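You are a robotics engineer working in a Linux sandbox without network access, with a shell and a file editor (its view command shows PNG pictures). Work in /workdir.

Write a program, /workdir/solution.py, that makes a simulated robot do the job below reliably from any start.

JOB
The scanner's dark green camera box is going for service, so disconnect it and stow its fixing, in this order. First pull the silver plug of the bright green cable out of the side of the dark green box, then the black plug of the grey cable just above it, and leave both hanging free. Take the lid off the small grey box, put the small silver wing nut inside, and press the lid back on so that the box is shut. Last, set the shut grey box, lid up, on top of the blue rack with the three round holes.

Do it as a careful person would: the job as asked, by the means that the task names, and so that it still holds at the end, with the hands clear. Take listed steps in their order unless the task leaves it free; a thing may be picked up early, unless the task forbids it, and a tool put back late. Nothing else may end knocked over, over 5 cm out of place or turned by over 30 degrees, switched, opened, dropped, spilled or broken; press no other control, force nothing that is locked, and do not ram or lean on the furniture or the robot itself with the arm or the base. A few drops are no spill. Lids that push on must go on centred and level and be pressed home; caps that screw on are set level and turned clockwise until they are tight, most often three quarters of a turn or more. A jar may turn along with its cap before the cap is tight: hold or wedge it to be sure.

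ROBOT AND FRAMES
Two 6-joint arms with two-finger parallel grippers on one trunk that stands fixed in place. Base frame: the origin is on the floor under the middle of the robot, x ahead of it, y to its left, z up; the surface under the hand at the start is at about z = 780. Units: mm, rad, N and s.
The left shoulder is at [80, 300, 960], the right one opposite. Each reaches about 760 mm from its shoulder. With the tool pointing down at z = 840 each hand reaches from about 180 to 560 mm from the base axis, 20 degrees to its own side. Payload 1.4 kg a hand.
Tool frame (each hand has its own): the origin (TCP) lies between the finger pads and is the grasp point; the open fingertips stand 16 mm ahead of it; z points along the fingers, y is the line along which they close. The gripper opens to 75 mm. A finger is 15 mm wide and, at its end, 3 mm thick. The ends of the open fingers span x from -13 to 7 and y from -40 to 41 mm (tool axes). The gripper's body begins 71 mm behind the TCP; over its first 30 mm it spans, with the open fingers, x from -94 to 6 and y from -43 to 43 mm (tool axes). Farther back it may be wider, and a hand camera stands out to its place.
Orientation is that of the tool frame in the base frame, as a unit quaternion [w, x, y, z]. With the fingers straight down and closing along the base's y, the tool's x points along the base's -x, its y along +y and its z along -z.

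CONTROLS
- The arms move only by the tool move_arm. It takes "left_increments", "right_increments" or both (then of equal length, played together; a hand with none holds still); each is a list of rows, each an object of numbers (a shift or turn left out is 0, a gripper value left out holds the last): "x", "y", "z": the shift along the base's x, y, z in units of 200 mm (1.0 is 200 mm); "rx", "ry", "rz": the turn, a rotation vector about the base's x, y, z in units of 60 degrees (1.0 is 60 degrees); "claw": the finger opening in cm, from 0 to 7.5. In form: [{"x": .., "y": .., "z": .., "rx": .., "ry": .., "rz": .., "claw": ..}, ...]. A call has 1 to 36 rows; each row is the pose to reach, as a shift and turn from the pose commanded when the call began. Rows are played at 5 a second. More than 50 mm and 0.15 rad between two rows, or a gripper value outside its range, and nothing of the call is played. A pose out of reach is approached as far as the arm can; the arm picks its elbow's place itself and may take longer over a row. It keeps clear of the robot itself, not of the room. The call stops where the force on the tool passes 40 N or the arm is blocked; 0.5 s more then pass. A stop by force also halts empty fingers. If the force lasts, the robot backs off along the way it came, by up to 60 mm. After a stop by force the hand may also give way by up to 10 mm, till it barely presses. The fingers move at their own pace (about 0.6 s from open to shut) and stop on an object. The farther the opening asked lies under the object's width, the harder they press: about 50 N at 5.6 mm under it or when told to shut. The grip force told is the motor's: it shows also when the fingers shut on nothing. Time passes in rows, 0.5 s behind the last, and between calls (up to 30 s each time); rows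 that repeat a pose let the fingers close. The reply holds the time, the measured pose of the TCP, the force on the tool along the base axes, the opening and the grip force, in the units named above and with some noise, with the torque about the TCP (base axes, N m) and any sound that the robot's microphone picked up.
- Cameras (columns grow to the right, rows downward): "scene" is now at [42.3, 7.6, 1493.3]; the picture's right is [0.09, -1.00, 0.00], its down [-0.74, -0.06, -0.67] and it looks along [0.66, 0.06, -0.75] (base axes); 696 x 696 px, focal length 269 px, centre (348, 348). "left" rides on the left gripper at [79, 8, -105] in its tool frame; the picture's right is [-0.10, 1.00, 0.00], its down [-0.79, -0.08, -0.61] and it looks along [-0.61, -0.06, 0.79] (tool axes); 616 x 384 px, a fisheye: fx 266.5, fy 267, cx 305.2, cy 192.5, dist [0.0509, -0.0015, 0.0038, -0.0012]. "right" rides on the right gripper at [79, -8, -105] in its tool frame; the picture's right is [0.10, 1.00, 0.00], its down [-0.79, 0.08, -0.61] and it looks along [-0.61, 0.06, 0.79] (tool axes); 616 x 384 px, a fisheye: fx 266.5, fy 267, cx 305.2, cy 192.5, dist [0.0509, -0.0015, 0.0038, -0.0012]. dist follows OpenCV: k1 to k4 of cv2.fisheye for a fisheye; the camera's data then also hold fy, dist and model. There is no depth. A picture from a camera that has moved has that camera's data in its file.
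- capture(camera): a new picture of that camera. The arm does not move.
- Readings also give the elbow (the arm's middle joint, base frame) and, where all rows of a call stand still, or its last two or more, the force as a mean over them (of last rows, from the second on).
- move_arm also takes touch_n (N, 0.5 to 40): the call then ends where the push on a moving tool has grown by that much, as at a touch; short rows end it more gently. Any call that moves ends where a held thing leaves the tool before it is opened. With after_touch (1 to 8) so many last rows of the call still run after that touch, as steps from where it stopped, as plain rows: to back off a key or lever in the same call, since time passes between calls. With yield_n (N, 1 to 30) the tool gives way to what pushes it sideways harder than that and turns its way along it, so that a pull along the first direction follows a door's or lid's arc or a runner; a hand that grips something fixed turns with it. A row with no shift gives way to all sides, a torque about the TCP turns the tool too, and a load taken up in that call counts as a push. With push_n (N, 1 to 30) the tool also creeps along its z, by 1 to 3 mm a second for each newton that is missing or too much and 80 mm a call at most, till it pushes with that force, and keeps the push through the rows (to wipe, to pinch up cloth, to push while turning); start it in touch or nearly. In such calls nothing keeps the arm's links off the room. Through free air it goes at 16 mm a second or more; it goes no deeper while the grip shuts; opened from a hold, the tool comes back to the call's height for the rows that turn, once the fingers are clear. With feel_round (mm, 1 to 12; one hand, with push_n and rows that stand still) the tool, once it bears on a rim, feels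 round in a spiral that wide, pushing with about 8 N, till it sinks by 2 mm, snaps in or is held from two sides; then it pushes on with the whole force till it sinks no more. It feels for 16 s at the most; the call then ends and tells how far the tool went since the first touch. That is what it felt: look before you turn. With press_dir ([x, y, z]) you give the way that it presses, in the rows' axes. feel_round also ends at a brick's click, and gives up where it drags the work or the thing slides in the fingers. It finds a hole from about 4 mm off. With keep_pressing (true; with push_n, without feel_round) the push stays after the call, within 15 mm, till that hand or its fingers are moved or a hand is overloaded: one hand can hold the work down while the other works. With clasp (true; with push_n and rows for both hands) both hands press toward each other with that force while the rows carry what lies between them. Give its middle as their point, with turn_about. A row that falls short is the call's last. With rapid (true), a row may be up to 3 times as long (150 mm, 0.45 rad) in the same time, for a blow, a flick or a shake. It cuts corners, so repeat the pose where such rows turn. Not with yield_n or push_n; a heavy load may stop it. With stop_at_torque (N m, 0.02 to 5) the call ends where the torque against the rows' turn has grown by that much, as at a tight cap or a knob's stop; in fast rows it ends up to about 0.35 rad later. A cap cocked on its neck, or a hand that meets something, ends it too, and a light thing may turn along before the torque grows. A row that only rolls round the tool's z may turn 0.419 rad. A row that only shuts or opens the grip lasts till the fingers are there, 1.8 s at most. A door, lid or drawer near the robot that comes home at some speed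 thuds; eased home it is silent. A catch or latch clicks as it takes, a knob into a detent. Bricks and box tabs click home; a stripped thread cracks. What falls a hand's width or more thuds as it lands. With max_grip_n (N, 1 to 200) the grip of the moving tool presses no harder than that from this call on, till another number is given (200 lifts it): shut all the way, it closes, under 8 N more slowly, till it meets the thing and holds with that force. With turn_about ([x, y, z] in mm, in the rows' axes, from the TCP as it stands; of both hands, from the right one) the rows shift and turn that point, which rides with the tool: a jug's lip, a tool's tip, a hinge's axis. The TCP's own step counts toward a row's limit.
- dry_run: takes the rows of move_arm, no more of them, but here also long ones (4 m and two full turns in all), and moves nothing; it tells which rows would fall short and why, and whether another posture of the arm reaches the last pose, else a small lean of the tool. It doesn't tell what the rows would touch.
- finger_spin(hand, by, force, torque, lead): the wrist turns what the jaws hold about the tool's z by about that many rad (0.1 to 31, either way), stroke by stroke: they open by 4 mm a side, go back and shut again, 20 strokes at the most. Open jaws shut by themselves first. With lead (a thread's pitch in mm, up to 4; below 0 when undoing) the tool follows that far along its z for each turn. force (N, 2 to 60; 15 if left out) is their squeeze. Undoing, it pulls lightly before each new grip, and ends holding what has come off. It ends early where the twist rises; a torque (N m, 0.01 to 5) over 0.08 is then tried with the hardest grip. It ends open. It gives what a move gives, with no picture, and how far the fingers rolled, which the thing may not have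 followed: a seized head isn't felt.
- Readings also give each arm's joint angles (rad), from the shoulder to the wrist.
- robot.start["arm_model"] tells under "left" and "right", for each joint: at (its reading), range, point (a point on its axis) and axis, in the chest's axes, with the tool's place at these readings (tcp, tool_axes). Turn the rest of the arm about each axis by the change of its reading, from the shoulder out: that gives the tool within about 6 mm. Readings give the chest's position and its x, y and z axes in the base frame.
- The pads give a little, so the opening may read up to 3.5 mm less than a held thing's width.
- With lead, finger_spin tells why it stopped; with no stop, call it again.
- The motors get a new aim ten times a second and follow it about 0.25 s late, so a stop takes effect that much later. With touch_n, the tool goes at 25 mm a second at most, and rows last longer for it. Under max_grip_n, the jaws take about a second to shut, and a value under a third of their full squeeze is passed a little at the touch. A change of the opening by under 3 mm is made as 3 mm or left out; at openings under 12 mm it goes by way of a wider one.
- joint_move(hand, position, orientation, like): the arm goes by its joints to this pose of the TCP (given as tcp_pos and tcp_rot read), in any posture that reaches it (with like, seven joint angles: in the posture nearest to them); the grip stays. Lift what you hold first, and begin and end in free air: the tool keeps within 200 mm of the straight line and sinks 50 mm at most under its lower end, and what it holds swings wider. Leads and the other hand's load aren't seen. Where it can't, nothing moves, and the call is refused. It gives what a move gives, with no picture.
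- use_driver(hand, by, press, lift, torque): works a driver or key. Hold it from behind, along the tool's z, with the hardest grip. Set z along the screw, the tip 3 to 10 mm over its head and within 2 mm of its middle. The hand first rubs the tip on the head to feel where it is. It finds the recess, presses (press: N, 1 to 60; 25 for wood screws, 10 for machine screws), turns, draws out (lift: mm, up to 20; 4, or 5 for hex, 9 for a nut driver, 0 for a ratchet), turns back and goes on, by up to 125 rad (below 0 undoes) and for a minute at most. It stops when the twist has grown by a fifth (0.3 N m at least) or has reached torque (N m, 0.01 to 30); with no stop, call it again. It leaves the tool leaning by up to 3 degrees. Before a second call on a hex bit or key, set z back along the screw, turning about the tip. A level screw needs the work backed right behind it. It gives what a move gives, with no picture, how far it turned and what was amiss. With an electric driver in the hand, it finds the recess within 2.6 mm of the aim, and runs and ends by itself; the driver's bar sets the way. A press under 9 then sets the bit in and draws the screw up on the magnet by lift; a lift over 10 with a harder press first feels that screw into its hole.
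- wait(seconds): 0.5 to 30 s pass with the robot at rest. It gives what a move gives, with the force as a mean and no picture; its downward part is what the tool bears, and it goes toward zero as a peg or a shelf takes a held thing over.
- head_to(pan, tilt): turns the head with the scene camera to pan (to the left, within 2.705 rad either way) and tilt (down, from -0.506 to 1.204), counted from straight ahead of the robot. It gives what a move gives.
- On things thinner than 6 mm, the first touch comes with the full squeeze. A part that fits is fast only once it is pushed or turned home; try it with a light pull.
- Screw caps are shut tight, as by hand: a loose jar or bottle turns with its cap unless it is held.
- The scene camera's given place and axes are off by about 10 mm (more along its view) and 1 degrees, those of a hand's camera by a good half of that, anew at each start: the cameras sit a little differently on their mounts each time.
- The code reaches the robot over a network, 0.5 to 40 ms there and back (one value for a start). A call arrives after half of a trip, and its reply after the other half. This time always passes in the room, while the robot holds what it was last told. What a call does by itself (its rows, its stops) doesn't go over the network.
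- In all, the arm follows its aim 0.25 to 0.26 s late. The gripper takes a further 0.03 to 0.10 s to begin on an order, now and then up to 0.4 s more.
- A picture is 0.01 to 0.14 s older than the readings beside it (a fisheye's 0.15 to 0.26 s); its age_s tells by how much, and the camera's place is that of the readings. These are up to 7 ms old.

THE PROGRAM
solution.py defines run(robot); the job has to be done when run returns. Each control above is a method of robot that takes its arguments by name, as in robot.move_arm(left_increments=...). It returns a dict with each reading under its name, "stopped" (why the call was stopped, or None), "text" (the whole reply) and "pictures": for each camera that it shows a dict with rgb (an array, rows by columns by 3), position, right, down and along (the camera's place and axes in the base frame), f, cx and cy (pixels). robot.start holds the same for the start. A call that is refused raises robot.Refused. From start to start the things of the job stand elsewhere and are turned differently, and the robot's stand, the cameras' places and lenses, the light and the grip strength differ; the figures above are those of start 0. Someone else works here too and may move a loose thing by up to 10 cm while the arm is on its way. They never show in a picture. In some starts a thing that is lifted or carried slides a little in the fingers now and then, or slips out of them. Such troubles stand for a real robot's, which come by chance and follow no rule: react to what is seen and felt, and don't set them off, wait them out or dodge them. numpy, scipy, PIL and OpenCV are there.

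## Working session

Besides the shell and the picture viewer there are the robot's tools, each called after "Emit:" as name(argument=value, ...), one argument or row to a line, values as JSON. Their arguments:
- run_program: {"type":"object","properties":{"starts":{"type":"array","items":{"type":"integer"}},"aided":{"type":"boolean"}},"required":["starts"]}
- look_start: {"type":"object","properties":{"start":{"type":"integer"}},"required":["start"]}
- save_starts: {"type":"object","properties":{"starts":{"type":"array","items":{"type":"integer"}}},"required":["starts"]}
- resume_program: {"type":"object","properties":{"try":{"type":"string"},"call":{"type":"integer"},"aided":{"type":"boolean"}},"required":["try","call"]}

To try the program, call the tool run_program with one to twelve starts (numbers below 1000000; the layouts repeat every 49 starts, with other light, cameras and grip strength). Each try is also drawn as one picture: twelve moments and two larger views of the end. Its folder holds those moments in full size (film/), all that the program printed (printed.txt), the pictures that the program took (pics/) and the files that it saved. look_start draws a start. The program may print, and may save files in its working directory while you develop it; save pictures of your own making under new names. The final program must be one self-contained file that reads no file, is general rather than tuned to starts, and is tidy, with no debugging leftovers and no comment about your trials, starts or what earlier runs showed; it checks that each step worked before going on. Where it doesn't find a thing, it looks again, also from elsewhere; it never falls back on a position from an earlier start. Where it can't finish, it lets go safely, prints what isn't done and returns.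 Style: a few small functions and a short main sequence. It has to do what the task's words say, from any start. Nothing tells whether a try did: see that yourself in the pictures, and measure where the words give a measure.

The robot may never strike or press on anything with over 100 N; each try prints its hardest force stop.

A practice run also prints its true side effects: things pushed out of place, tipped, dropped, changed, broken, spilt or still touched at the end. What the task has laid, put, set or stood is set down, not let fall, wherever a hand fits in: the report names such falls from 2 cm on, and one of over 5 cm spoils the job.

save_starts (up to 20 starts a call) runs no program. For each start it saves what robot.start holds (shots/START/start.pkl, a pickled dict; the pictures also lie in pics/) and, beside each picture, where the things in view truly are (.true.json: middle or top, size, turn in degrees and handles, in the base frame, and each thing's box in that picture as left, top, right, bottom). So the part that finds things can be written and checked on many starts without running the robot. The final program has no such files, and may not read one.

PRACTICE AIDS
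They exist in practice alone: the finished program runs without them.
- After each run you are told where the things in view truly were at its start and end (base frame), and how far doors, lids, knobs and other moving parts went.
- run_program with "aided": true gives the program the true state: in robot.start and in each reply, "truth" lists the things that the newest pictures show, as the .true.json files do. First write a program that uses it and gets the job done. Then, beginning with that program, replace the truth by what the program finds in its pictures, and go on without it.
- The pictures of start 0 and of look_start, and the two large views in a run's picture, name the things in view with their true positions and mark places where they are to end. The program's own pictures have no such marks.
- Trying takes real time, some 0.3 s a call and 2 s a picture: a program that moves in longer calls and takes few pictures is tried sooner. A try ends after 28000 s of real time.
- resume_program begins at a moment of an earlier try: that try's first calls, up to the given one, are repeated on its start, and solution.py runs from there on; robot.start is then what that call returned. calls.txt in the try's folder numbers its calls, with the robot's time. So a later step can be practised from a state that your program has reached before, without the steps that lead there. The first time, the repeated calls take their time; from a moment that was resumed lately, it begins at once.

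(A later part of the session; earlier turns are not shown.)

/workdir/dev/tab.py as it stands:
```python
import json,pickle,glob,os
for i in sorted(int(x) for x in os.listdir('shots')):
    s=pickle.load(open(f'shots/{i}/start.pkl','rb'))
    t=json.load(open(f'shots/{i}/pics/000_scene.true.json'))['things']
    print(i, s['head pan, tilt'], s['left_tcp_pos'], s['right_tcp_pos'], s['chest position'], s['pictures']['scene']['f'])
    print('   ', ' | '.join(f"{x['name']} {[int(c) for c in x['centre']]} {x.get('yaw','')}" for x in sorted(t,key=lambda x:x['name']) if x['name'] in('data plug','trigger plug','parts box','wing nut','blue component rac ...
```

```bash
cd /workdir; cat runs/021_start0/printed.txt; cat runs/022_start0/printed.txt; python3 dev/tab.py; cat shots/0/pics/000_scene.true.json | head -c 5000
```

```text
see right [ 1.4 11.9  3.7] [ 4.2 -0.   0.9] 0.83 0.8
see right [-0.3 -0.5  1.2] [ 0.2 -0.2  0.1] 0.82 0.86
49.1
see right [0.4 0.2 2.1] [-0.1 -0.7 -0.5] 0.93 0.86
see left [  9.9 -22.5 -10.7] [-1.9  1.   0. ] 0.81 0.98
see left [-1.5  5.6 -1. ] [2.  3.  0.1] 0.67 0.98
in tips [-10.    8.7   0.9] yaw,roll [-10.3  -0.7] box [ 7.2 -7.  -2.4] [-1.6 -1.8  0.3] 75.0
-10 tips [-10.3   5.9   1.6] yaw,roll [-11.    0.5] box [ -0.2 -13.3  -3.7] [-2.9 -0.1  0.7] 75.0
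see left [-0.9 -2.2  1.7] [ 1.4 -0.7  0.1] 0.51 0.98
    seen tips [-10.6   7.7  -1.1]
-6 tips [-10.4   6.6   2.5] yaw,roll [-9.3  0.7] box [ -0.2 -14.6  -4.3] [-3.1 -0.6  2. ] 75.0
see left [-0.9 -0.3  1.9] [-0.9 -0.3 -1.3] 0.65 0.98
    seen tips [-10.1   6.    1.3]
-3 tips [-12.8   5.6   1.6] yaw,roll [-6.2  1.2] box [  1.9 -16.5  -4.6] [-3.5 -1.   1.9] 74.8
see left [-0.3  0.5  1. ] [-0.1 -0.1  0.1] 0.8 0.98
    seen tips [-12.3   5.6   1. ]
0 tips [-9.3  5.5  1.3] yaw,roll [-1.1  1.3] box [  2.1 -16.8  -4.6] [-3.5 -0.4  0.3] 75.0
see left [-2.   3.2  1. ] [-0.1  0.7 -1.3] 0.68 0.98
    seen tips [-4.7  3.3  0.1]
  note 38.5 pop [] {}
3 tips [-7.8  4.6  0.6] yaw,roll [1.  1.5] box [  2.1 -16.6  -4.9] [-3.4 -0.6  0.9] 75.0
see left [ 1.2  2.3 -1.5] [0.3 0.1 0.5] 0.8 0.98
    seen tips [-7.3  2.8  0.7]
0 tips [-7.2  7.3  0.2] yaw,roll [1.3 1.5] box [  5.9 -12.9  -3.9] [-2.7 -1.1 -0.2] 75.0
see left [-0.5  5.9  0.1] [1.2 0.9 1.2] 0.69 0.98
    seen tips [-2.   4.5 -0.8]
grip tips [-7.3  6.7 -0.1] yaw,roll [1.4 1.3] box [  6.8 -12.2  -3.6] [-2.5 -1.2 -0.4] 74.1
     parts box [431.0, -8.0, 850.0] -42.0 11 | parts box lid [437.0, -9.0, 884.0] -43.0 11
1 [0.2 1.5 2.7] [-5.2  4.7 -9.6] 74.1
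2 [4.2 3.9 8.5] [-10.2   8.3 -16.8] 74.1
     parts box [422.0, 1.0, 830.0] -42.0 15 | parts box lid [440.0, -11.0, 922.0] -43.0 11
     parts box [423.0, -2.0, 820.0] -43.0 16 | parts box lid [374.0, -136.0, 915.0] -43.0 13
820 [387.3  51.4 826.9] 74.1
     parts box [431.0, -6.0, 817.0] -43.0 13 | parts box lid [374.0, -136.0, 915.0] -43.0 13
805 [392.9  44.9 821.9] 74.1
     parts box [439.0, -12.0, 815.0] -43.0 11 | parts box lid [374.0, -136.0, 915.0] -43.0 12
795 [399.4  42.9 818.3] 74.1
     parts box [444.0, -16.0, 813.0] -43.0 9 | parts box lid [374.0, -136.0, 915.0] -43.0 12
790 [400.   39.9 816.5] 74.1
     parts box [446.0, -17.0, 812.0] -43.0 9 | parts box lid [374.0, -136.0, 915.0] -43.0 12
     parts box [439.0, -10.0, 804.0] -41.0 3 | parts box lid [374.0, -136.0, 916.0] -43.0 12
     parts box [414.0, 10.0, 804.0] -40.0 3 | parts box lid [374.0, -136.0, 916.0] -43.0 12
     parts box [401.0, 26.0, 810.0] -40.0 7 | parts box lid [375.0, -136.0, 916.0] -43.0 12
0 [0.086, 0.841] [396.4, 297.6, 885.8] [399.0, -296.6, 884.5] [0.0, 0.1, 959.9] 268.7
    blue component rack [733, -178, 830] 160.0 | data plug [650, 276, 1226] -120.0 | parts box [460, -152, 802] -90.0 | parts box [460, 298, 802] -90.0 | trigger plug [659, 281, 1268] -120.0 | wing nut [542, -19, 790] 50.0
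1 [0.11, 0.78] [396.1, 297.7, 885.6] [396.7, -299.9, 884.1] [-0.2, -0.1, 959.9] 319.6
    blue component rack [591, -80, 830] 110.0 | data plug [600, 226, 1226] -120.0 | parts box [348, -50, 802] -90.0 | parts box [348, 400, 802] -90.0 | trigger plug [609, 231, 1268] -120.0 | wing nut [393, 142, 790] -44.0
2 [-0.007, 0.819] [398.9, 301.1, 884.8] [397.8, -299.2, 884.4] [0.1, -0.2, 959.9] 324.8
    blue component rack [780, -261, 830] -153.0 | data plug [650, 226, 1226] -120.0 | parts box [460, -205, 802] -90.0 | parts box [460, 245, 802] -90.0 | trigger plug [659, 231, 1268] -120.0 | wing nut [472, -71, 790] 54.0
3 [-0.086, 0.791] [399.4, 297.9, 885.4] [397.3, -300.1, 884.2] [-0.1, 0.1, 959.9] 274.2
    blue component rack [706, -293, 830] 90.0 | data plug [700, 176, 1226] -120.0 | parts box [461, -100, 802] -90.0 | parts box [461, 350, 802] -90.0 | trigger plug [709, 181, 1268] -120.0 | wing nut [568, 76, 790] -82.0
4 [-0.045, 0.744] [396.4, 297.3, 885.5] [395.7, -298.9, 884.0] [0.0, 0.1, 959.9] 273.8
    blue component rack [667, -184, 830] -14.0 | data plug [650, 276, 1226] -120.0 | parts box [460, 32, 802] -90.0 | parts box [460, 482, 802] -90.0 | trigger plug [659, 281, 1268] -120.0 | wing nut [447, 193, 790] 170.0
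5 [-0.044, 0.646] [396.6, 297.5, 884.9] [396.9, -298.6, 884.1] [-0.1, -0.1, 959.9] 270.3
    blue component rack [831, -197, 830] 125.0 | data plug [700, 276, 1226] -120.0 | parts box [550, 0, 802] -90.0 | parts box [550, 450, 802] -90.0 | trigger plug [709, 281, 1268] -120.0
6 [0.199, 0.707] [399.7, 300.7, 885.6] [393.7, -302.0, 884.4] [-0.0, 0.1, 960.2] 283.1
    blue component rack [640, -4, 830] 78.0 | data plug [650, 276, 1226] -120.0 | parts box [460, 119, 802] -90.0 | parts box [460, 569, 802] -90.0 | trigger plug [659, 281, 1268] -120.0 | wing nut [493, 251, 790] -93.0
7 [-0.093, 0.78] [395.3, 297.6, 889.3] [397.5, -300.0, 884.6] [0.0, -0.1, 960.0] 311.9
    blue component rack [700, -155, 830] -137.0 | data plug [650, 176, 1226] -120.0 | parts box [460, -22, 802] -90.0 | parts box [460, 428, 802] -90.0 | trigger plug [659, 181, 1268] -120.0 | wing nut [461, 128, 790] 7.0
8 [-0.059, 0.81] [397.2, 298.2, 885.2] [397.3, -299.1, 883.9] [-0.1, 0.1, 960.1] 333.6
    blue component rack [714, -304, 830] -58.0 | data plug [650, 176, 1226] -120.0 | parts box [460, -247, 802] -90.0 | parts box [460, 203, 802] -90.0 | trigger plug [659, 181, 1268] -120.0 | wing nut [594, -49, 790] -77.0
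9 [0.054, 0.803] [397.9, 297.8, 885.6] [398.9, -299.7, 884.4] [0.1, 0.1, 960.0] 356.9
    blue component rack [739, -214, 830] -92.0 | data plug [550, 226, 1226] -120.0 | parts box [439, -50, 802] -90.0 | parts box [439, 400, 802] -90.0 | trigger plug [559, 231, 1268] -120.0 | wing nut [432, 56, 790] 63.0
10 [-0.059, 0.796] [396.7, 298.0, 885.0] [397.8, -299.3, 884.4] [-0.0, 0.0, 960.1] 335.8
    blue component rack [663, -185, 830] -127.0 | data plug [600, 176, 1226] -120.0 | parts box [327, -100, 802] -90.0 | parts box [327, 350, 802] -90.0 | trigger plug [609, 181, 1268] -120.0 | wing nut [363, 79, 790] -44.0
11 [0.173, 0.675] [394.7, 300.4, 893.8] [398.0, -300.0, 884.2] [-0.0, 0.1, 960.0] 291.8
    blue component rack [743, -9, 830] 135.0 | data plug [650, 276, 1226] -120.0 | parts box [460, 81, 802] -90.0 | parts box [460, 531, 802] -90.0 | trigger plug [659, 281, 1268] -120.0 | wing nut [558, 258, 790] -45.0
12 [0.143, 0.778] [393.8, 297.4, 893.0] [396.3, -299.9, 884.4] [-0.0, -0.3, 960.0] 329.4
    blue component rack [777, -280, 830] -70.0 | data plug [650, 226, 1226] -120.0 | parts box [460, -164, 802] -90.0 | parts box [460, 286, 802] -90.0 | trigger plug [659, 231, 1268] -120.0 | wing nut [504, -88, 790] 180.0
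13 [-0.595, 0.705] [398.3, 299.9, 884.3] [397.8, -302.5, 884.1] [-0.1, 0.0, 960.0] 294.2
    blue component rack [511, -663, 830] 47.0 | data plug [655, -335, 1226] -165.0 | parts box [366, -436, 802] -135.0 | parts box [684, -118, 802] -135.0 | trigger plug [665, -338, 1268] -165.0 | wing nut [477, -320, 790] -57.0
14 [0.066, 0.656] [397.7, 297.3, 885.5] [397.7, -299.6, 884.6] [0.2, -0.2, 959.9] 341.8
    blue component rack [662, -203, 830] 4.0 | data plug [650, 226, 1226] -120.0 | parts box [499, -50, 802] -90.0 | parts box [499, 400, 802] -90.0 | trigger plug [659, 231, 1268] -120.0 | wing nut [524, 103, 790] -93.0
15 [-0.089, 0.728] [398.0, 297.7, 884.9] [398.6, -299.3, 884.1] [0.1, -0.2, 960.1] 294.4
    blue component rack [652, -109, 830] 144.0 | data plug [650, 176, 1226] -120.0 | parts box [383, -100, 802] -90.0 | parts box [383, 350, 802] -90.0 | trigger plug [659, 181, 1268] -120.0 | wing nut [385, 89, 790] 133.0
16 [0.073, 0.817] [396.0, 297.1, 887.9] [396.1, -299.9, 884.0] [0.0, -0.0, 960.0] 318.6
    blue component rack [717, -244, 830] 74.0 | data plug [650, 276, 1226] -120.0 | parts box [460, -136, 802] -90.0 | parts box [460, 314, 802] -90.0 | trigger plug [659, 281, 1268] -120.0 | wing nut [518, -110, 790] 90.0
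17 [-0.127, 0.721] [397.1, 297.9, 885.1] [397.9, -299.0, 884.3] [-0.1, 0.0, 960.2] 342.0
    blue component rack [656, -324, 830] -16.0 | data plug [650, 176, 1226] -120.0 | parts box [499, -100, 802] -90.0 | parts box [499, 350, 802] -90.0 | trigger plug [659, 181, 1268] -120.0 | wing nut [458, 69, 790] 92.0
18 [0.028, 0.829] [396.5, 298.0, 884.9] [397.1, -297.6, 884.0] [-0.2, 0.1, 960.1] 287.1
    blue component rack [759, -278, 830] -23.0 | data plug [650, 276, 1226] -120.0 | parts box [460, -137, 802] -90.0 | parts box [460, 313, 802] -90.0 | trigger plug [659, 281, 1268] -120.0 | wing nut [479, -23, 790] -46.0
19 [-0.01, 0.712] [394.1, 298.0, 892.2] [398.0, -299.9, 884.4] [0.1, 0.2, 959.8] 344.7
    blue component rack [741, -227, 830] -12.0 | data plug [650, 176, 1226] -120.0 | parts box [408, -100, 802] -90.0 | parts box [408, 350, 802] -90.0 | trigger plug [659, 181, 1268] -120.0 | wing nut [498, 12, 790] 23.0
20 [-0.087, 0.789] [396.2, 297.2, 888.7] [306.5, -299.1, 884.5] [-0.2, 0.1, 960.0] 295.7
    blue component rack [580, -332, 830] -3.0 | data plug [650, 226, 1226] -120.0 | parts box [460, -183, 802] -90.0 | parts box [460, 267, 802] -90.0 | trigger plug [659, 231, 1268] -120.0 | wing nut [383, -77, 790] -152.0
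21 [0.077, 0.684] [398.7, 297.9, 885.2] [397.9, -299.1, 884.0] [-0.0, 0.1, 960.0] 344.2
    blue component rack [662, -191, 830] -93.0 | data plug [650, 276, 1226] -120.0 | parts box [460, -151, 802] -90.0 | parts box [460, 299, 802] -90.0 | trigger plug [659, 281, 1268] -120.0 | wing nut [504, -5, 790] -150.0
22 [-0.033, 0.764] [398.0, 301.2, 885.2] [397.9, -298.5, 884.4] [0.2, -0.1, 960.0] 274.5
    blue component rack [667, -91, 830] 147.0 | data plug [600, 226, 1226] -120.0 | parts box [348, -50, 802] -90.0 | parts box [348, 400, 802] -90.0 | trigger plug [609, 231, 1268] -120.0 | wing nut [436, 153, 790] -160.0
23 [-0.03, 0.705] [398.2, 298.0, 884.7] [395.5, -300.0, 884.4] [0.0, 0.0, 959.9] 293.9
    blue component rack [708, -67, 830] 107.0 | data plug [600, 226, 1226] -120.0 | parts box [495, -50, 802] -90.0 | parts box [495, 400, 802] -90.0 | trigger plug [609, 231, 1268] -120.0 | wing nut [425, 24, 790] -55.0
24 [-0.049, 0.81] [395.9, 298.1, 887.2] [398.5, -299.1, 884.5] [0.0, -0.1, 960.2] 345.4
    blue component rack [642, -211, 830] -72.0 | data plug [650, 226, 1226] -120.0 | parts box [460, 37, 802] -90.0 | parts box [460, 487, 802] -90.0 | trigger plug [659, 231, 1268] -120.0 | wing nut [427, 215, 790] -81.0
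25 [-0.056, 0.796] [398.0, 297.3, 885.3] [399.2, -299.7, 884.6] [0.2, 0.2, 960.0] 344.3
    blue component rack [689, -47, 830] 113.0 | data plug [700, 226, 1226] -120.0 | parts box [476, -50, 802] -90.0 | parts box [476, 400, 802] -90.0 | trigger plug [709, 231, 1268] -120.0 | wing nut [472, 77, 790] 3.0
26 [0.105, 0.773] [398.5, 297.4, 885.6] [398.0, -299.4, 884.7] [0.1, 0.1, 960.1] 302.2
    blue component rack [732, -121, 830] -67.0 | data plug [650, 226, 1226] -120.0 | parts box [460, 55, 802] -90.0 | parts box [460, 505, 802] -90.0 | trigger plug [659, 231, 1268] -120.0 | wing nut [494, 146, 790] 166.0
27 [-0.016, 0.824] [398.7, 298.8, 885.4] [397.6, -299.6, 884.3] [0.1, -0.0, 960.0] 316.0
    blue component rack [569, -143, 830] 119.0 | data plug [600, 226, 1226] -120.0 | parts box [332, -50, 802] -90.0 | parts box [332, 400, 802] -90.0 | trigger plug [609, 231, 1268] -120.0 | wing nut [310, 147, 790] -72.0
28 [0.141, 0.705] [396.6, 297.8, 884.6] [396.9, -297.1, 884.3] [0.0, 0.1, 960.2] 299.7
    blue component rack [733, -139, 830] -106.0 | data plug [650, 276, 1226] -120.0 | parts box [488, 0, 802] -90.0 | parts box [488, 450, 802] -90.0 | trigger plug [659, 281, 1268] -120.0 | wing nut [519, 135, 790] -16.0
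29 [0.668, 0.787] [398.5, 299.9, 884.7] [398.0, -299.9, 884.3] [-0.1, 0.1, 960.0] 334.3
    blue component rack [735, 352, 830] 42.0 | data plug [335, 655, 1226] -75.0 | parts box [419, 348, 802] -45.0 | trigger plug [338, 665, 1268] -75.0 | wing nut [296, 419, 790] -110.0
30 [0.063, 0.808] [396.6, 298.3, 885.3] [398.3, -298.2, 884.4] [-0.0, 0.0, 959.9] 263.1
    blue component rack [716, -156, 830] -119.0 | data plug [650, 226, 1226] -120.0 | parts box [460, 72, 802] -90.0 | parts box [460, 522, 802] -90.0 | trigger plug [659, 231, 1268] -120.0 | wing nut [409, 160, 790] 158.0
31 [0.122, 0.782] [397.1, 297.1, 885.2] [398.5, -298.9, 884.6] [0.2, 0.2, 959.9] 277.2
    blue component rack [639, -178, 830] 172.0 | data plug [700, 226, 1226] -120.0 | parts box [510, 21, 802] -90.0 | parts box [510, 471, 802] -90.0 | trigger plug [709, 231, 1268] -120.0 | wing nut [599, 234, 790] -140.0
32 [0.187, 0.798] [396.6, 298.9, 884.7] [399.2, -298.6, 884.2] [0.2, 0.2, 959.9] 271.5
    blue component rack [648, -63, 830] -103.0 | data plug [650, 226, 1226] -120.0 | parts box [403, -50, 802] -90.0 | parts box [403, 400, 802] -90.0 | trigger plug [659, 231, 1268] -120.0 | wing nut [481, 75, 790] -72.0
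33 [-0.002, 0.745] [397.9, 297.5, 885.3] [398.3, -299.4, 884.5] [-0.2, 0.1, 960.0] 330.2
    blue component rack [776, -206, 830] 171.0 | data plug [700, 226, 1226] -120.0 | parts box [510, 22, 802] -90.0 | parts box [510, 472, 802] -90.0 | trigger plug [709, 231, 1268] -120.0 | wing nut [426, 230, 790] 151.0
34 [-0.11, 0.705] [397.1, 300.6, 886.1] [398.0, -300.4, 885.2] [0.2, 0.1, 960.0] 305.4
    blue component rack [565, -302, 830] 23.0 | data plug [600, 226, 1226] -120.0 | parts box [410, -80, 802] -90.0 | parts box [410, 370, 802] -90.0 | trigger plug [609, 231, 1268] -120.0 | wing nut [479, 134, 790] 164.0
{"time_s": 0.0, "things": [{"name": "data plug", "centre": [650.0, 276.0, 1226.0], "size": [14.0, 14.0, 60.0], "yaw": -120.0, "tilt": 89, "foot_top_z": [1218.0, 1235.0], "box": [252, 215, 274, 228]}, {"name": "trigger plug", "centre": [659.0, 281.0, 1268.0], "size": [13.0, 13.0, 64.0], "yaw": -120.0, "tilt": 89, "foot_top_z": [1260.0, 1277.0], "box": [246, 194, 270, 207]}, {"name": "parts box", "centre": [460.0, -152.0, 802.0], "size": [110.0, 75.0, 45.0], "yaw": -90.0, "tilt": 0, "foot_top_z": [780.0, 825.0], "box": [399, 391, 440, 418]}, {"name": "wing nut", "centre": [542.0, -19.0, 790.0], "size": [38.0, 12.0, 19.0], "yaw": 50.0, "tilt": 0, "foot_top_z": [780.0, 799.0], "box": [370, 373, 379, 382]}, {"name": "blue component rack", "centre": [733.0, -178.0, 830.0], "size": [380.0, 132.0, 100.0], "yaw": 160.0, "tilt": 0, "foot_top_z": [780.0, 880.0], "handles": [[908.0, -241.0, 875.0], [558.0, -115.0, 875.0]], "box": [385, 289, 452, 386]}, {"name": "parts box lid", "centre": [460.0, 298.0, 835.0], "size": [114.0, 79.0, 20.0], "yaw": -90.0, "tilt": 0, "foot_top_z": [825.0, 845.0], "box": [245, 373, 290, 397]}, {"name": "parts box", "centre": [460.0, 298.0, 802.0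], "size": [110.0, 75.0, 45.0], "yaw": -90.0, "tilt": 0, "foot_top_z": [780.0, 825.0], "box": [248, 380, 291, 404]}, {"name": "parts box lid", "centre": [460.0, -152.0, 835.0], "size": [114.0, 79.0, 20.0], "yaw": -90.0, "tilt": 0, "foot_top_z": [825.0, 845.0], "box": [401, 385, 443, 412]}, {"name": "black scanner lead", "centre": [762.0, 497.0, 937.0], "corners": [[928.0, 555.0, 863.0], [928.0, 651.0, 907.0], [638.0, 573.0, 790.0], [615.0, 400.0, 1195.0]], "top_z": 1263.0, "box": [210, 189, 251, 345]}, {"name": "black link cable", "centre": [707.0, 439.0, 1161.0], "corners": [[784.0, 430.0, 1207.0], [703.0, 471.0, 1150.0], [666.0, 439.0, 1131.0], [689.0, 384.0, 1152.0]], "top_z": 1208.0, "box": [205, 204, 237, 254]}, {"name": "green data cable", "centre": [654.0, 341.0, 1241.0], "corners": [[711.0, 385.0, 1274.0], [711.0, 385.0, 1274.0], [610.0, 306.0, 1228.0], [624.0, 291.0, 1227.0]], "top_z": 1274.0, "box": [221, 187, 255, 229]}, {"name": "camera box data socket", "centre": [679.0, 259.0, 1226.0], "moves": "slides", "axis": [-0.87, 0.5, 0.02], "now": -0.0, "shut_open": [0.0, 0.0], "box": [269, 211, 280, 222]}]}
```

View /workdir/start0/pics/000_scene.png

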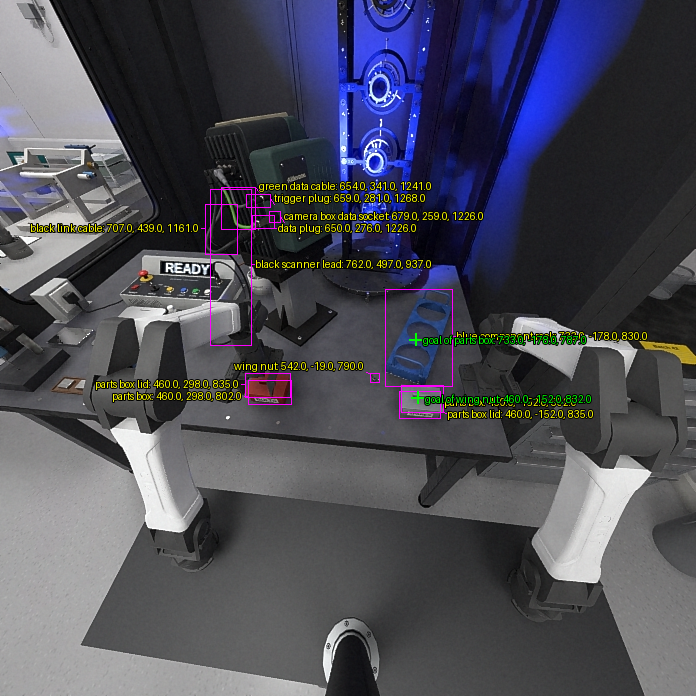

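View /workdir/runs/021_start0/film.png

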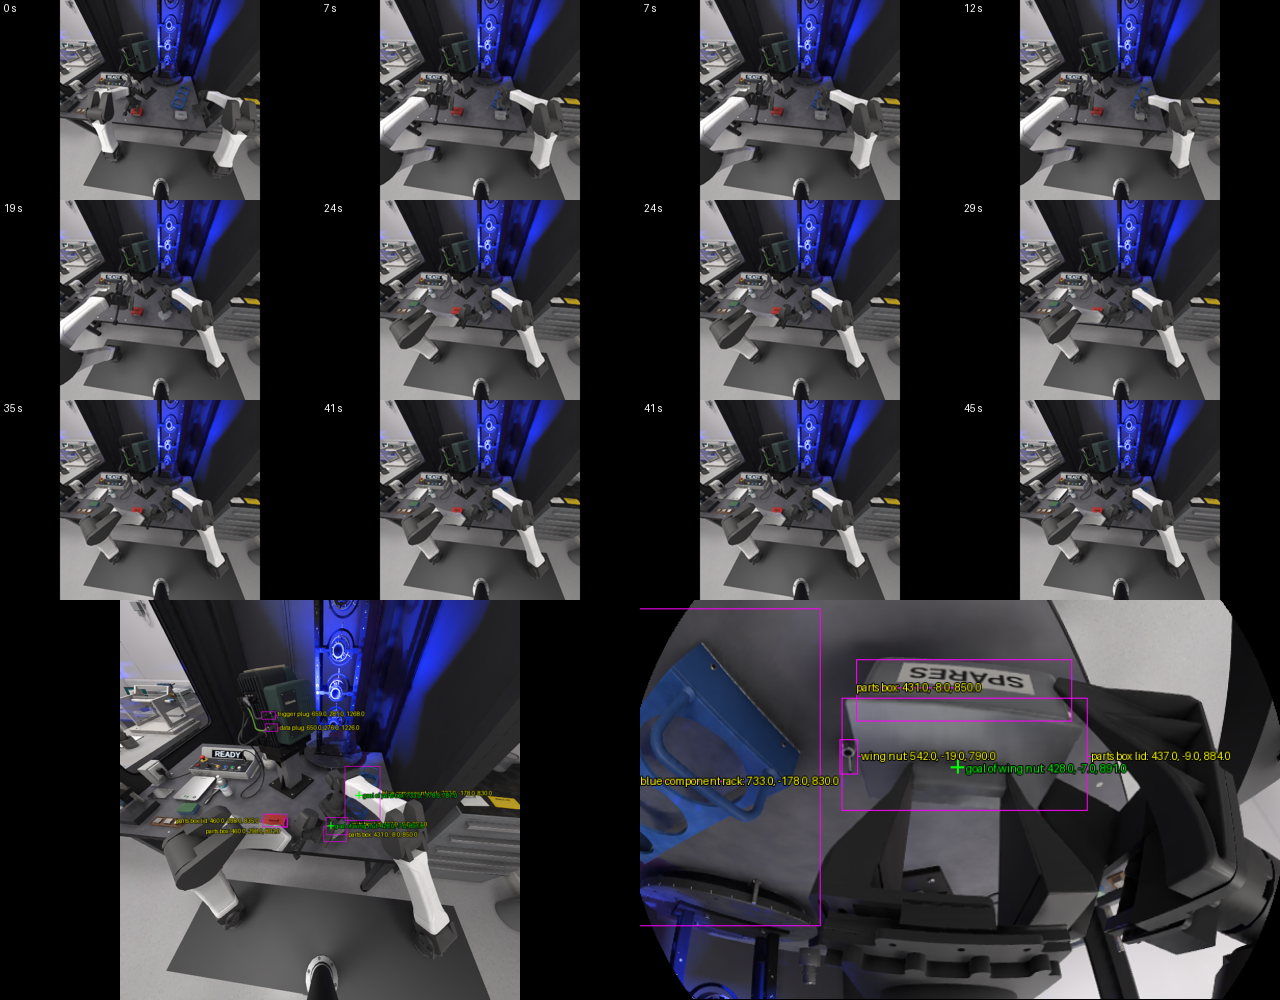

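```bash
cd /workdir; for r in 005 006 007 008 009 010 011 012 013 014; do echo "== $r"; head -c 1500 runs/${r}_start0/printed.txt; done; ls runs/021_start0 runs/010_start0; head -c 1500 runs/021_start0/calls.txt
```

```text
== 005
 right t 14.4 cmd [390. -20. 900.] err [0.2 1.9 8. ] [ 0.8 -0.7 -0.7] F [-7.9 -7.4 -2.5] w 49.3 49.9 None [] []
 left t 15.2 cmd [396.4 297.4 915.8] err [-1.9  0.1 -4.8] [ 0.  1. -0.] F [ 0.5 -0.2 -2.2] w 75.0 0.0 None [] []
 left t 16.9 cmd [310. 200. 920.] err [2.2 0.2 0.3] [-0.   0.   0.6] F [2.7 0.3 1.8] w 75.0 0.0 None [] []
 left t 18.7 cmd [337.  33. 915.] err [1.2 0.4 4.2] [-0.5 -0.  -0. ] F [ 0.2 -0.8  3.7] w 75.0 0.2 None [] []
     parts box [394.0, -28.0, 857.0] -46.0 1
     parts box lid [395.0, -27.0, 890.0] -46.0 1
     parts box lid [460.0, 298.0, 835.0] -90.0 0
     parts box [460.0, 298.0, 802.0] -90.0 0
 right t 20.8 cmd [390. -20. 930.] err [9.1 9.4 5.7] [ 2.9 -3.1 -0.3] F [-12.1  -9.9  -5.6] w 49.3 49.8 None [] []
 right t 21.9 cmd [450. -80. 930.] err [-0.8  0.1 -0.5] [-0.6  0.2 -0.4] F [10.3  6.7  1.8] w 49.3 49.9 None [] []
     parts box [453.0, -84.0, 876.0] -45.0 7
     parts box lid [451.0, -87.0, 909.0] -45.0 7
     parts box lid [460.0, 298.0, 835.0] -90.0 0
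     parts box [460.0, 298.0, 802.0] -90.0 0
 right t 24.4 cmd [450. -80. 930.] err [-1.1  0.4 -0.5] [-1.   0.6  0.2] F [8.  4.4 1.2] w 49.3 50.4 None [] []
     parts box [454.0, -81.0, 874.0] -104.0 9
     parts box lid [450.0, -84.0, 906.0] -104.0 9
     parts box lid [460.0, 298.0, 835.0] -90.0 0
     parts box [460.0, 298.0, 802.0] -90.0 0
== 006
 left t 21.5 cmd [288.6  82.7 919. ] err [ 1.5 -3.6  0.2] [-0.3 -0.6  0. ] F [ 3.  -2.2  1.2] w 0.0 38.6 None [] []
 right t 23.2 cmd [390. -20. 851.] err [-0.8 -0.2  3.1] [-0.4  0.4  0.3] F [6.3 5.9 4. ] w 49.3 50.3 None [] []
     parts box [392.0, -31.0, 803.0] -45.0 1
     parts box lid [392.0, -30.0, 836.0] -45.0 1
 left t 26.4 cmd [315.2  51.8 860. ] err [-4.1  2.4 -5.8] [0.1 0.1 0.3] F [-1.3  1.5  0.5] w 0.0 38.3 None [] []
 left t 28.2 cmd [339.   28.  814.3] err [-3.3  2.3 -4.7] [ 0.1 -0.2  0.3] F [-2.3  1.6  2.4] w 0.0 38.5 None [] []
     parts box [392.0, -31.0, 803.0] -45.0 1
     parts box lid [392.0, -31.0, 836.0] -45.0 1
     parts box [392.0, -31.0, 803.0] -45.0 1
     parts box lid [392.0, -31.0, 836.0] -45.0 1
 left t 29.4 cmd [341.9  25.1 814.3] err [-2.2  0.8 -3.1] [-0.2 -0.4  0.3] F [-2.5  0.1  1.5] w 0.0 38.9 None [] []
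[389.1, -20.6, 853.9] [4.4, 4.9, 3.1]
 left t 30.6 cmd [344.7  22.3 814.3] err [-1.5  0.3 -1.1] [-0.5 -0.7  0.3] F [-2.3  1.7  1.3] w 0.0 38.5 None [] []
[389.0, -20.6, 853.9] [5.8, 5.1, 2.9]
 left t 31.7 cmd [347.5  19.5 814.3] err [-1.8 -0.1 -1.7] [-0.5 -0.7  0.3] F [-1.7  2.2  2.1] w 0.0 38.1 None [] []
[389.0, -20.6, 853.8] [4.6, 4.7, 3.2]
 left t 32.9 cmd [350.4  16.6 812.8] err [-2.6  2.  -2. ] [-0.3 -0.6  0.3] F [-2.4  2.4  1.9] w 0.0 38.5 None [] []
[389.5, -20.7, 853.8] [5.3, 5.1, 2.6]
 left t 34.0 cmd [353.2  13.8 811.3] err [-3.9  3.6 -2.5] [-0.1 -0.5  0.4] F [-3.9  3.   1.9] w 0.0 38.4 None [] []
[390.7, -21.2, 853.9] [5.0, 3== 007
 left t 20.8 cmd [309.8  61.5 919. ] err [ 1.7 -2.7 -1.2] [-0.2 -0.3 -0.1] F [ 4.7 -2.7 -0.8] w 75.0 0.0 None [] []
 right t 22.1 cmd [410. -40. 910.] err [ 7.5 12.  -4.2] [-2.6 -9.2  0.2] F [ 2.1  1.7 -0.2] w 49.3 50.3 None [] []
     parts box [410.0, -25.0, 853.0] -44.0 17 | parts box lid [416.0, -32.0, 884.0] -44.0 17
 left t 24.6 cmd [353.5  31.5 876.7] err [-4.2  2.2 -5. ] [1.  0.5 0.3] F [-2.9  0.3  1.4] w 75.0 0.1 None [] []
     parts box [410.0, -25.0, 853.0] -44.0 17 | parts box lid [416.0, -32.0, 884.0] -44.0 17
     parts box [410.0, -25.0, 853.0] -44.0 17 | parts box lid [416.0, -32.0, 884.0] -44.0 17
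== 008
 left t 26.0 cmd [356.8  34.6 866.5] err [ 3.  -2.2  3.3] [-0.4 -0.4 -0.1] F [-0.8 -0.5  2.5] w 75.0 0.0 None [] []
     parts box [410.0, -25.0, 853.0] -44.0 17 | parts box lid [416.0, -32.0, 884.0] -44.0 17
  tool in box [-83.3   0.7 -28.7] [ 0.5 -5.7 -0.3] 0.71
   A [417.3, -28.1, 905.4]
 left t 27.3 cmd [357.9  32.1 862. ] err [1.1 0.1 0.2] [-0.3 -0.2 -0.4] F [-0.7  1.7  2. ] w 75.0 0.1 None [] []
     parts box [410.0, -25.0, 853.0] -44.0 17 | parts box lid [416.0, -32.0, 884.0] -44.0 17
  tool in box [-83.3   1.4 -36. ] [-0.2 -4.2  0.1] 0.85
   A [417.3, -28.1, 905.3]
 left t 28.6 cmd [363.1  24.  862.8] err [2.3 0.1 3. ] [-0.5 -0.5 -0.3] F [-0.9  2.2  1.6] w 75.0 0.1 None [] []
     parts box [410.0, -26.0, 853.0] -44.0 17 | parts box lid [416.0, -33.0, 884.0] -44.0 17
  tool in box [-75.6   0.4 -28.8] [ 0.1 -4.9  0.2] 0.85
   A [417.9, -28.9, 905.2]
 left t 29.9 cmd [364.2  21.9 858.6] err [ 3.5 -0.4  4.5] [-0.5 -0.9 -0.2] F [-2.5  1.   2.9] w 75.0 0.1 None [] []
     parts box [412.0, -29.0, 851.0] -44.0 17 | parts box lid [418.0, -36.0, 883.0] -44.0 17
  tool in box [-73.1  -0.4 -30.2] [ 0.4 -5.3  0.6] 0.75
   A [419.0, -30.7, 903.6]
 left t 31.1 cmd [366.6  19.6 855.4] err [ 4.3 -0.6  6.5] [-0.7 -1.6  0.2] F [-2.   2.1  4.4] w 75.0 0.0 None [] []
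     parts box [415.0, -32.0, 851.0] -45.0 16 | parts box lid [420.0, -39.0, 882.0] -44.0 16
  tool in box [-72.6  -0.6 -29.9] [ 0.4 -4.9  0.6] 0.7
   A [420.6, -32.8, 903.7]
 left t 32.4 cmd [371.2  15.2 851. ] err [ 3.9 == 009
 left t 37.6 cmd [363.    4.  807.3] err [-6.3  6.8 -6.5] [1.  0.2 0.6] F [-4.5  3.9  3.4] w 0.0 38.5 None [] []
 right t 38.7 cmd [388.1 -18.  851. ] err [ 6.8 -7.2  3.1] [-0.6 -2.2  0.3] F [-4.7 -4.9 -1.1] w 49.3 49.2 None [] []
       [356.8  10.8 800.8] [-3.89, 3.76, 3.06] [-4.52, -5.03, 0.03] [0.04, -0.13, 0.02]
 left t 39.9 cmd [ 3.673e+02 -3.000e-01  8.063e+02] err [ -8.5  10.6 -13.2] [2.2 1.1 0.7] F [-4.   3.1  1.8] w 0.0 38.8 None [] []
 right t 41.0 cmd [385.9 -15.  851. ] err [  9.9 -11.    3.1] [-1.2 -3.1  0.3] F [-4.5 -4.8 -0.9] w 49.3 49.6 None [] []
       [358.9  10.3 793.2] [-3.7, 3.1, 1.26] [-5.17, -7.09, -0.98] [-0.07, -0.14, 0.02]
 left t 42.2 cmd [371.5  -4.5 805.3] err [-11.5  13.4 -14.6] [3.2 1.8 0.8] F [-3.8  3.2  2.8] w 0.0 38.7 None [] []
 right t 43.3 cmd [383.  -11.1 851. ] err [ 13.8 -15.    3.3] [-2.  -3.5  0.2] F [-3.2 -7.3  0.3] w 49.3 50.2 None [] []
       [360.2   8.8 790.9] [-4.53, 4.46, 3.12] [-5.86, -8.73, -0.79] [0.0, -0.16, 0.03]
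 left t 44.5 cmd [375.8  -8.8 804.3] err [-14.7  16.8 -15.5] [3.9 2.2 0.8] F [-9.1  7.5  7.6] w 0.0 38.2 None [] []
 right t 45.6 cmd [378.8  -7.6 851. ] err [ 19.  -18.3   3.7] [-3.  -4.4  0.1] F [ 5.8 -0.2  3.3] w 49.3 49.8 None [] []
       [361.2   8.  788.8] [-8.95, 8.02, 7.81] [6.37, 0.94, 2.68] [-0.12, -0.13, 0.07]
 left t 46.6 cmd [380.  -13.  803.3] err [-16.8  19.4 -10.8] [4.6 1.3 0.9] F [ 0.1 -0.1  0.4] w 0.0 0.1 stopped in row 3 (left hand): the force on the tool passed its limit at 40 N (the readin== 010
 right t 6.3 cmd [ 460.4 -151.4  845.7] err [ 0.2 -0.1  7.4] [ 0.  -0.1 -0. ] F [8.9 2.8 6.6] w 49.3 50.0 None [] []
 left t 7.0 cmd [396.4 297.4 915.8] err [-1.8 -0.9 -4.2] [ 0.1  0.9 -0.1] F [ 0.9  0.3 -1.5] w 75.0 0.0 None [] []
 left t 9.2 cmd [330. 100. 900.] err [-0.4  1.  -0.8] [-0.1  0.4  0.2] F [ 4.1 -1.  -0.4] w 49.9 0.2 None [] []
 left t 11.7 cmd [390.7 -70.2 822. ] err [-1.5  4.1  0.8] [ 0.1 -0.  -0.1] F [-3.7  5.   2.4] w 49.9 0.0 None [] []
     parts box [460.0, -158.0, 802.0] -90.0 0 | parts box lid [460.0, -158.0, 835.0] -90.0 0
 left t 14.1 cmd [ 425.3 -104.8  812. ] err [-1.2  1.   3.5] [-0.3 -0.5  0.2] F [-4.3  4.8  0.4] w 49.9 0.4 None [] []
 left t 14.9 cmd [ 426.6 -105.9  808.5] err [-1.4  1.8  1.4] [ 0.1 -0.3  0.3] F [-6.7  6.9  2.7] w 49.9 0.3 None [] []
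     parts box [460.0, -158.0, 802.0] -90.0 0 | parts box lid [460.0, -158.0, 835.0] -90.0 0
     parts box [460.0, -158.0, 802.0] -90.0 0 | parts box lid [460.0, -158.0, 835.0] -90.0 0
 left t 20.1 cmd [ 426.6 -105.9  808.5] err [-7.2 11.3 -7.4] [2.7 1.8 0.6] F [-3.2  3.1  1.6] w 0.0 34.9 None [] []
     parts box [465.0, -165.0, 803.0] -90.0 1 | parts box lid [464.0, -164.0, 836.0] -90.0 1
 left t 22.1 cmd [ 426.6 -105.9  808.5] err [-7.2 11.3 -7.4] [2.6 1.7 0.5] F [-2.7  3.4  1.8] w 0.0 34.3 None [] []
     parts box [465.0, -165.0, 803.0] -90.0 1 | parts box lid [464.0, -164.0, 836.0] -90.0 1
 left t 24.1 cmd [ 426.6 -105.9  808.5] err [-7.2 11.3 -7.4] [2.6 1.7 0.5] F [-2.4  3.2  2.2] w 0.0 34.3 == 011
 left t 12.7 cmd [347.  -24.  847.8] err [ 4.1 -6.4  0.5] [-0.2 -0.3 -0.2] F [ 3.7 -3.8 -1.9] w 75.0 0.0 None [] []
 right t 13.5 cmd [ 460.4 -151.3  837.8] err [ 0.  -0.2 14. ] [ 0.1 -0.3 -0. ] F [ 8.9  2.4 10.9] w 49.3 50.0 None [] []
 right t 14.6 cmd [ 460.4 -151.3  835.8] err [ 0.2 -4.  17.5] [-2.6 -1.1  0.1] F [ 2.3  1.6 11.7] w 49.3 49.8 None [] []
[-0.72, 0.16, -0.02]
     parts box [460.0, -158.0, 804.0] -90.0 2 | parts box lid [460.0, -159.0, 837.0] -90.0 2
 right t 15.8 cmd [ 460.4 -151.3  833.8] err [ 0.5 -8.3 21.6] [-3.1 -1.5  0.1] F [ 0.4  0.6 13.4] w 49.1 49.1 None [] []
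[-0.89, 0.03, -0.04]
     parts box [460.0, -160.0, 806.0] -90.0 4 | parts box lid [460.0, -162.0, 839.0] -90.0 4
 right t 17.0 cmd [ 460.4 -151.3  831.8] err [  0.8 -12.2  27.3] [-3.9 -1.6 -0.1] F [ 1.6  0.2 15.2] w 48.8 48.6 None [] []
[-1.16, 0.07, 0.03]
     parts box [460.0, -161.0, 810.0] -90.0 8 | parts box lid [460.0, -166.0, 842.0] -90.0 8
 right t 18.2 cmd [ 460.4 -151.3  829.8] err [  1.7 -16.8  32.2] [-4.5 -1.6 -0.8] F [-0.1 -2.9 17.9] w 48.8 48.3 None [] []
[-1.22, 0.14, 0.02]
     parts box [461.0, -163.0, 813.0] -91.0 12 | parts box lid [461.0, -170.0, 845.0] -91.0 12
 right t 19.4 cmd [ 460.4 -151.3  827.8] err [  3.5 -11.9  30.8] [-3.2 -1.6 -1.3] F [-0.9 -2.5 16. ] w 49.9 49.7 None [] []
[-1.15, 0.19, -0.02]
     parts box [463.0, -157.0, 812.0] -92.0 10 | parts box lid [463.0, -163.0, 844.0] -92.0 10
 right t 20.6 cmd [ 460.4 -151.3  825.8] err [ 6.6 -6.4 38.6] [-0.2 -1.8 -1.7== 012
 left t 26.0 cmd [360.6  41.2 873.6] err [ 1.1 -1.  -0.8] [-0.8  0.1  0. ] F [-0.4 -1.  -1.3] w 75.0 0.0 None [] []
     parts box [410.0, -25.0, 853.0] -44.0 17 | parts box lid [416.0, -32.0, 884.0] -44.0 17
  tool in box [-86.4   7.5 -26.8] [-0.   5.1 -8.6] 0.71 tips [[-65.0, 42.2, -28.2], [-76.3, -31.9, -28.2]]
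   A [417.6, -28.1, 905.4]
 left t 27.6 cmd [364.4  36.8 871.7] err [ 1.2 -1.7  1.8] [-0.7 -0.5 -0. ] F [-3.8  1.9  1.3] w 75.0 0.0 None [] []
     parts box [410.0, -25.0, 853.0] -44.0 17 | parts box lid [416.0, -32.0, 884.0] -44.0 17
  tool in box [-78.9   5.4 -22.2] [ 0.3  5.4 -9.1] 0.71 tips [[-57.3, 39.9, -23.5], [-69.1, -34.1, -23.9]]
   A [417.6, -28.2, 905.3]
 left t 29.1 cmd [369.9  32.6 864.7] err [-0.2 -0.7  0.3] [-0.3  0.3 -0.2] F [-3.5  1.1  1.9] w 75.0 0.1 None [] []
     parts box [410.0, -25.0, 853.0] -44.0 17 | parts box lid [416.0, -33.0, 884.0] -44.0 17
  tool in box [-73.4   6.2 -27.7] [ -0.2   6.9 -11.4] 0.77 tips [[-50.5, 39.8, -29.8], [-65.3, -33.7, -29.5]]
   A [417.6, -28.2, 905.2]
 left t 30.7 cmd [370.3  26.3 864. ] err [ 5.3 -1.   4.6] [-0.6 -0.5 -0.5] F [-0.3  1.   2.1] w 75.0 0.1 None [] []
     parts box [410.0, -25.0, 852.0] -44.0 17 | parts box lid [416.0, -33.0, 884.0] -44.0 17
  tool in box [-66.9   7.5 -22. ] [ 0.4  4.3 -9.3] 0.84 tips [[-45.1, 41.9, -22.9], [-57.3, -32.1, -23.4]]
   A [417.6, -28.4, 905.1]
 left t 32.2 cmd [364.7  20.  858.3] err [7.5 0.5 7.4] [-0.6 -1.1 -0.1] F [-0.3  0.5  3.2] w 75.0 0.0 None [] []
     parts b== 013
 left t 44.3 cmd [379.5 -24.7 845.6] err [11.3 10.8  4.4] [-0.2  0.1 -0.1] F [-3.6  6.6  4. ] w 75.0 0.0 None [] []
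[432.8, -52.6, 898.9]
     parts box [429.0, -57.0, 846.0] -44.0 12 | parts box lid [434.0, -62.0, 879.0] -44.0 12
 left t 45.6 cmd [379.5 -24.7 845.6] err [11.5 10.4  4.1] [-0.3 -0.  -0. ] F [-3.1  6.1  4.3] w 74.1 47.4 None [] []
     parts box [430.0, -57.0, 846.0] -44.0 12 | parts box lid [434.0, -62.0, 879.0] -44.0 12
 left t 46.9 cmd [3.825e+02 3.000e-01 8.486e+02] err [ 7.1 -3.3  1.9] [-0.8  0.3 -1.9] F [-0.4 -2.   0.1] w 74.1 47.8 None [] []
     parts box [424.0, -50.0, 847.0] -46.0 12 | parts box lid [429.0, -55.0, 879.0] -46.0 12
 right t 48.0 cmd [430.6 -49.8 903.1] err [-1.2  4.4 -3.4] [-0.1  0.2 -1.8] F [-2.5 -2.5 -4.1] w 49.1 49.9 None [] []
 left t 49.2 cmd [3.822e+02 8.000e-01 8.456e+02] err [ 7.6 -2.   4.9] [-0.9  0.  -1.9] F [ 0.6 -0.7  3.1] w 74.1 46.9 None [] []
    [-0.21, -1.06, 2.59] [-2.34, -3.17, -4.43]
 right t 49.9 cmd [431.1 -50.5 907. ] err [-2.2  5.9 -7. ] [-0.   0.3 -1.8] F [-1.5 -2.8 -4.3] w 49.1 49.5 None [] []
 left t 51.1 cmd [381.8   1.4 842.7] err [ 7.2 -2.4  7.8] [-1.1 -0.  -1.9] F [0.  0.  4.7] w 74.1 46.8 None [] []
    [-0.78, -0.05, 4.84] [-6.45, -4.82, -5.61]
     parts box [425.0, -47.0, 847.0] -46.0 12 | parts box lid [429.0, -52.0, 879.0] -46.0 12
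 right t 52.3 cmd [431.5 -51.3 910.9] err [ -3.4   7.2 -10.9] [ 0.   0.5 -1.9] F [11.7  6.3 -0.9] w 49.1 50.1 None [] []
 left t 53.4 cmd [381.5   2.  839.8] err [ 6.1 -3.== 014
4 75.4 [427.3, -53.2, 901.9] [392.0, -8.9, 845.3] [4.3, 2.0, -7.6] [-2.7, -0.2, 7.8] [] ["left joints allow a turn about the tool's z of", "right joints allow a turn about the tool's z of"]
   78.0 [427.3, -53.3, 902.2] [392.0, -8.9, 845.4] [5.5, 0.4, -8.0] [-2.5, -0.2, 7.2] []
     parts box [425.0, -58.0, 847.0] -48.0 9 | parts box lid [429.0, -61.0, 879.0] -48.0 9
10 79.2 [427.5, -53.4, 903.2] [392.5, -9.2, 845.4] [8.0, 3.2, -7.8] [-1.8, -0.3, 7.3] [] ['right hand out of reach, approached as far as the arm can', "left joints allow a turn about the tool's z of", "right joints allow a turn about the tool's z of"]
   81.7 [413.7, -42.6, 919.3] [383.8, -1.3, 819.3] [0.2, 1.1, -4.3] [-0.6, 0.0, 0.8] []
     parts box [417.0, -50.0, 815.0] -48.0 13 | parts box lid [413.0, -48.0, 897.0] -46.0 14
     parts box [417.0, -50.0, 815.0] -48.0 13 | parts box lid [413.0, -48.0, 897.0] -46.0 14
runs/010_start0:
calls.txt
film
film.png
log.pkl
pics
printed.txt
solution.py

runs/021_start0:
calls.txt
d01.jpg
d02.jpg
d03.jpg
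d04.jpg
d05.jpg
d06.jpg
d07.jpg
d08.jpg
d09.jpg
d10.jpg
d11.jpg
film
film.png
pics
printed.txt
solution.py
state.pkl
1 1.9 s move_arm
2 2.6 s move_arm
3 4.2 s move_arm
4 4.9 s move_arm
5 6.7 s move_arm
6 7.7 s wait
7 7.7 s capture
8 8.8 s move_arm
9 9.7 s move_arm
10 10.7 s wait
11 10.7 s capture
12 12.2 s move_arm
13 13.7 s move_arm
14 15.0 s move_arm
15 16.1 s wait
16 16.1 s capture
17 18.8 s move_arm
18 21.3 s move_arm
19 22.4 s wait
20 22.4 s capture
21 23.8 s move_arm
22 24.8 s wait
23 24.9 s capture
24 26.2 s move_arm
25 27.0 s move_arm
26 27.7 s move_arm
27 29.5 s move_arm
28 30.5 s wait
29 30.6 s capture
30 31.8 s move_arm
31 32.8 s wait
32 32.8 s capture
33 34.0 s move_arm
34 35.0 s wait
35 35.1 s capture
36 36.2 s move_arm
37 37.3 s wait
38 37.3 s capture
39 38.5 s move_arm
40 39.5 s wait
41 39.5 s capture
42 41.5 s move_arm
43 42.5 s wait
44 42.5 s capture
45 43.7 s move_arm
46 44.7 s wait
47 44.8 s capture
```

```bash
cd /workdir; ls -lt dev | head -40; cat dev/e5.py dev/e6.py | head -c 5000
```

```text
total 148
-rw-r--r-- 1 agent agent  984 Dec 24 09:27 e16.py
-rw-r--r-- 1 agent agent  388 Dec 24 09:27 h15.py
-rw-r--r-- 1 agent agent 1777 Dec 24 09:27 x.py
-rw-r--r-- 1 agent agent 1811 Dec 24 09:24 e15.py
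-rw-r--r-- 1 agent agent 4167 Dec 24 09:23 d.py
-rw-r--r-- 1 agent agent  479 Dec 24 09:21 e13.py
-rw-r--r-- 1 agent agent  685 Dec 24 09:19 e14.py
-rw-r--r-- 1 agent agent 1143 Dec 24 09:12 g4.py
-rw-r--r-- 1 agent agent 1592 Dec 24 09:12 g3.py
-rw-r--r-- 1 agent agent 1454 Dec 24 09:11 g2.py
-rw-r--r-- 1 agent agent  609 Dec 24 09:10 pv.py
-rw-r--r-- 1 agent agent 1283 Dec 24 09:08 e12.py
-rw-r--r-- 1 agent agent 1831 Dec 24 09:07 g1.py
-rw-r--r-- 1 agent agent 1454 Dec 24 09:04 id.py
drwxr-xr-x 2 agent agent 4096 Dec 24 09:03 __pycache__
-rw-r--r-- 1 agent agent 1653 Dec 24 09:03 e11.py
-rw-r--r-- 1 agent agent  715 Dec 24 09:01 e10.py
-rw-r--r-- 1 agent agent 2665 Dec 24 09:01 lib0.py
-rw-r--r-- 1 agent agent 1117 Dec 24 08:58 e6.py
-rw-r--r-- 1 agent agent 6499 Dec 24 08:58 vis.py
-rw-r--r-- 1 agent agent  374 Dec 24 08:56 e9.py
-rw-r--r-- 1 agent agent  421 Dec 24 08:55 e8.py
-rw-r--r-- 1 agent agent  706 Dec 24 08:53 e7.py
-rw-r--r-- 1 agent agent 1170 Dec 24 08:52 t1.py
-rw-r--r-- 1 agent agent  344 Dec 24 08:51 e5.py
-rw-r--r-- 1 agent agent  766 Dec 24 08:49 e4.py
-rw-r--r-- 1 agent agent  704 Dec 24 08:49 fingers.npy
-rw-r--r-- 1 agent agent 2938 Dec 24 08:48 fing.py
-rw-r--r-- 1 agent agent  664 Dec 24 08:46 e3.py
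-rw-r--r-- 1 agent agent  805 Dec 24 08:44 e2.py
-rw-r--r-- 1 agent agent  549 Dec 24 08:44 r1.py
-rw-r--r-- 1 agent agent  854 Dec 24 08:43 mont.py
-rw-r--r-- 1 agent agent  865 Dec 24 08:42 e1.py
-rw-r--r-- 1 agent agent 1868 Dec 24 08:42 kin.py
-rw-r--r-- 1 agent agent  554 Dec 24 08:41 tab.py
def run(robot):
    A=Arm(robot,'right'); L=Arm(robot,'left')
    u=np.array([-.707,.707,0]); w=np.array([.707,.707,0])
    L.move(L.cp+u*40)
    A.move([410,-40,910],rv(w*25)@tool(45,0),step=10); r=sh(A)
    c=np.array(truth(r,'parts box',A.p)['centre']); R=tool(-45,68)
    L.move(c-R[:,2]*(55+16+12)+R[:,0]*8,R,step=10,hold=2); sh(L); sh(A)
import sys; sys.path.insert(0,'/workdir/dev')
from vis import *
s0=pickle.load(open('/workdir/shots/0/start.pkl','rb'))
C={c:calibrate(s0['pictures'][c],c)[0] for c in('left','right')}
def run(robot):
    A=Arm(robot,'right'); L=Arm(robot,'left')
    T=frame([419.2,-30.1,867.6],Rot.from_euler('xyz',[4.9,20.1,-44.3],degrees=True).as_matrix())
    def look(T):
        v=View(sh(L)['pictures']['left']); tp=v.pose@inv(nominal('left')); v.pose=tp@C['left']
        T,sc=search(v,union_edges([BODY,LID],apply(inv(T),v.pose[:3,3]),6),T,grid((8,1),(8,1),(8,1)),w=1.5)
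        T,q,E=fit_solid(v,[BODY,LID],T,(3,3,3,1,1,1),spans=(4,3,2))
        print('  tool in box',pr(inv(T)@tp@frame(R=tool(0,90).T)),round(q,2),'tips',apply(inv(T)@tp,[[0,37.5,16],[0,-37.5,16]]).round(1).tolist()); return T
    for x,y,a in ((-66,42,-10),(-58,42,-10),(-48,41,-10),(-46,37,-10),(-43,34,-9),(-43,35,-7),(-45,36,-5),(-47,36.5,-3),(-48,37,-2),(-48,37.5,-1),(-48,37.5,0),(-45,37.5,0)):
        G=T@frame([x,y,-28],tool(a,85))@frame([0,-37.5,-16])
        L.settle(G[:3,3],G[:3,:3],n=1,hold=2); T=look(T); print('   A',L.r['right_tcp_pos'])
```

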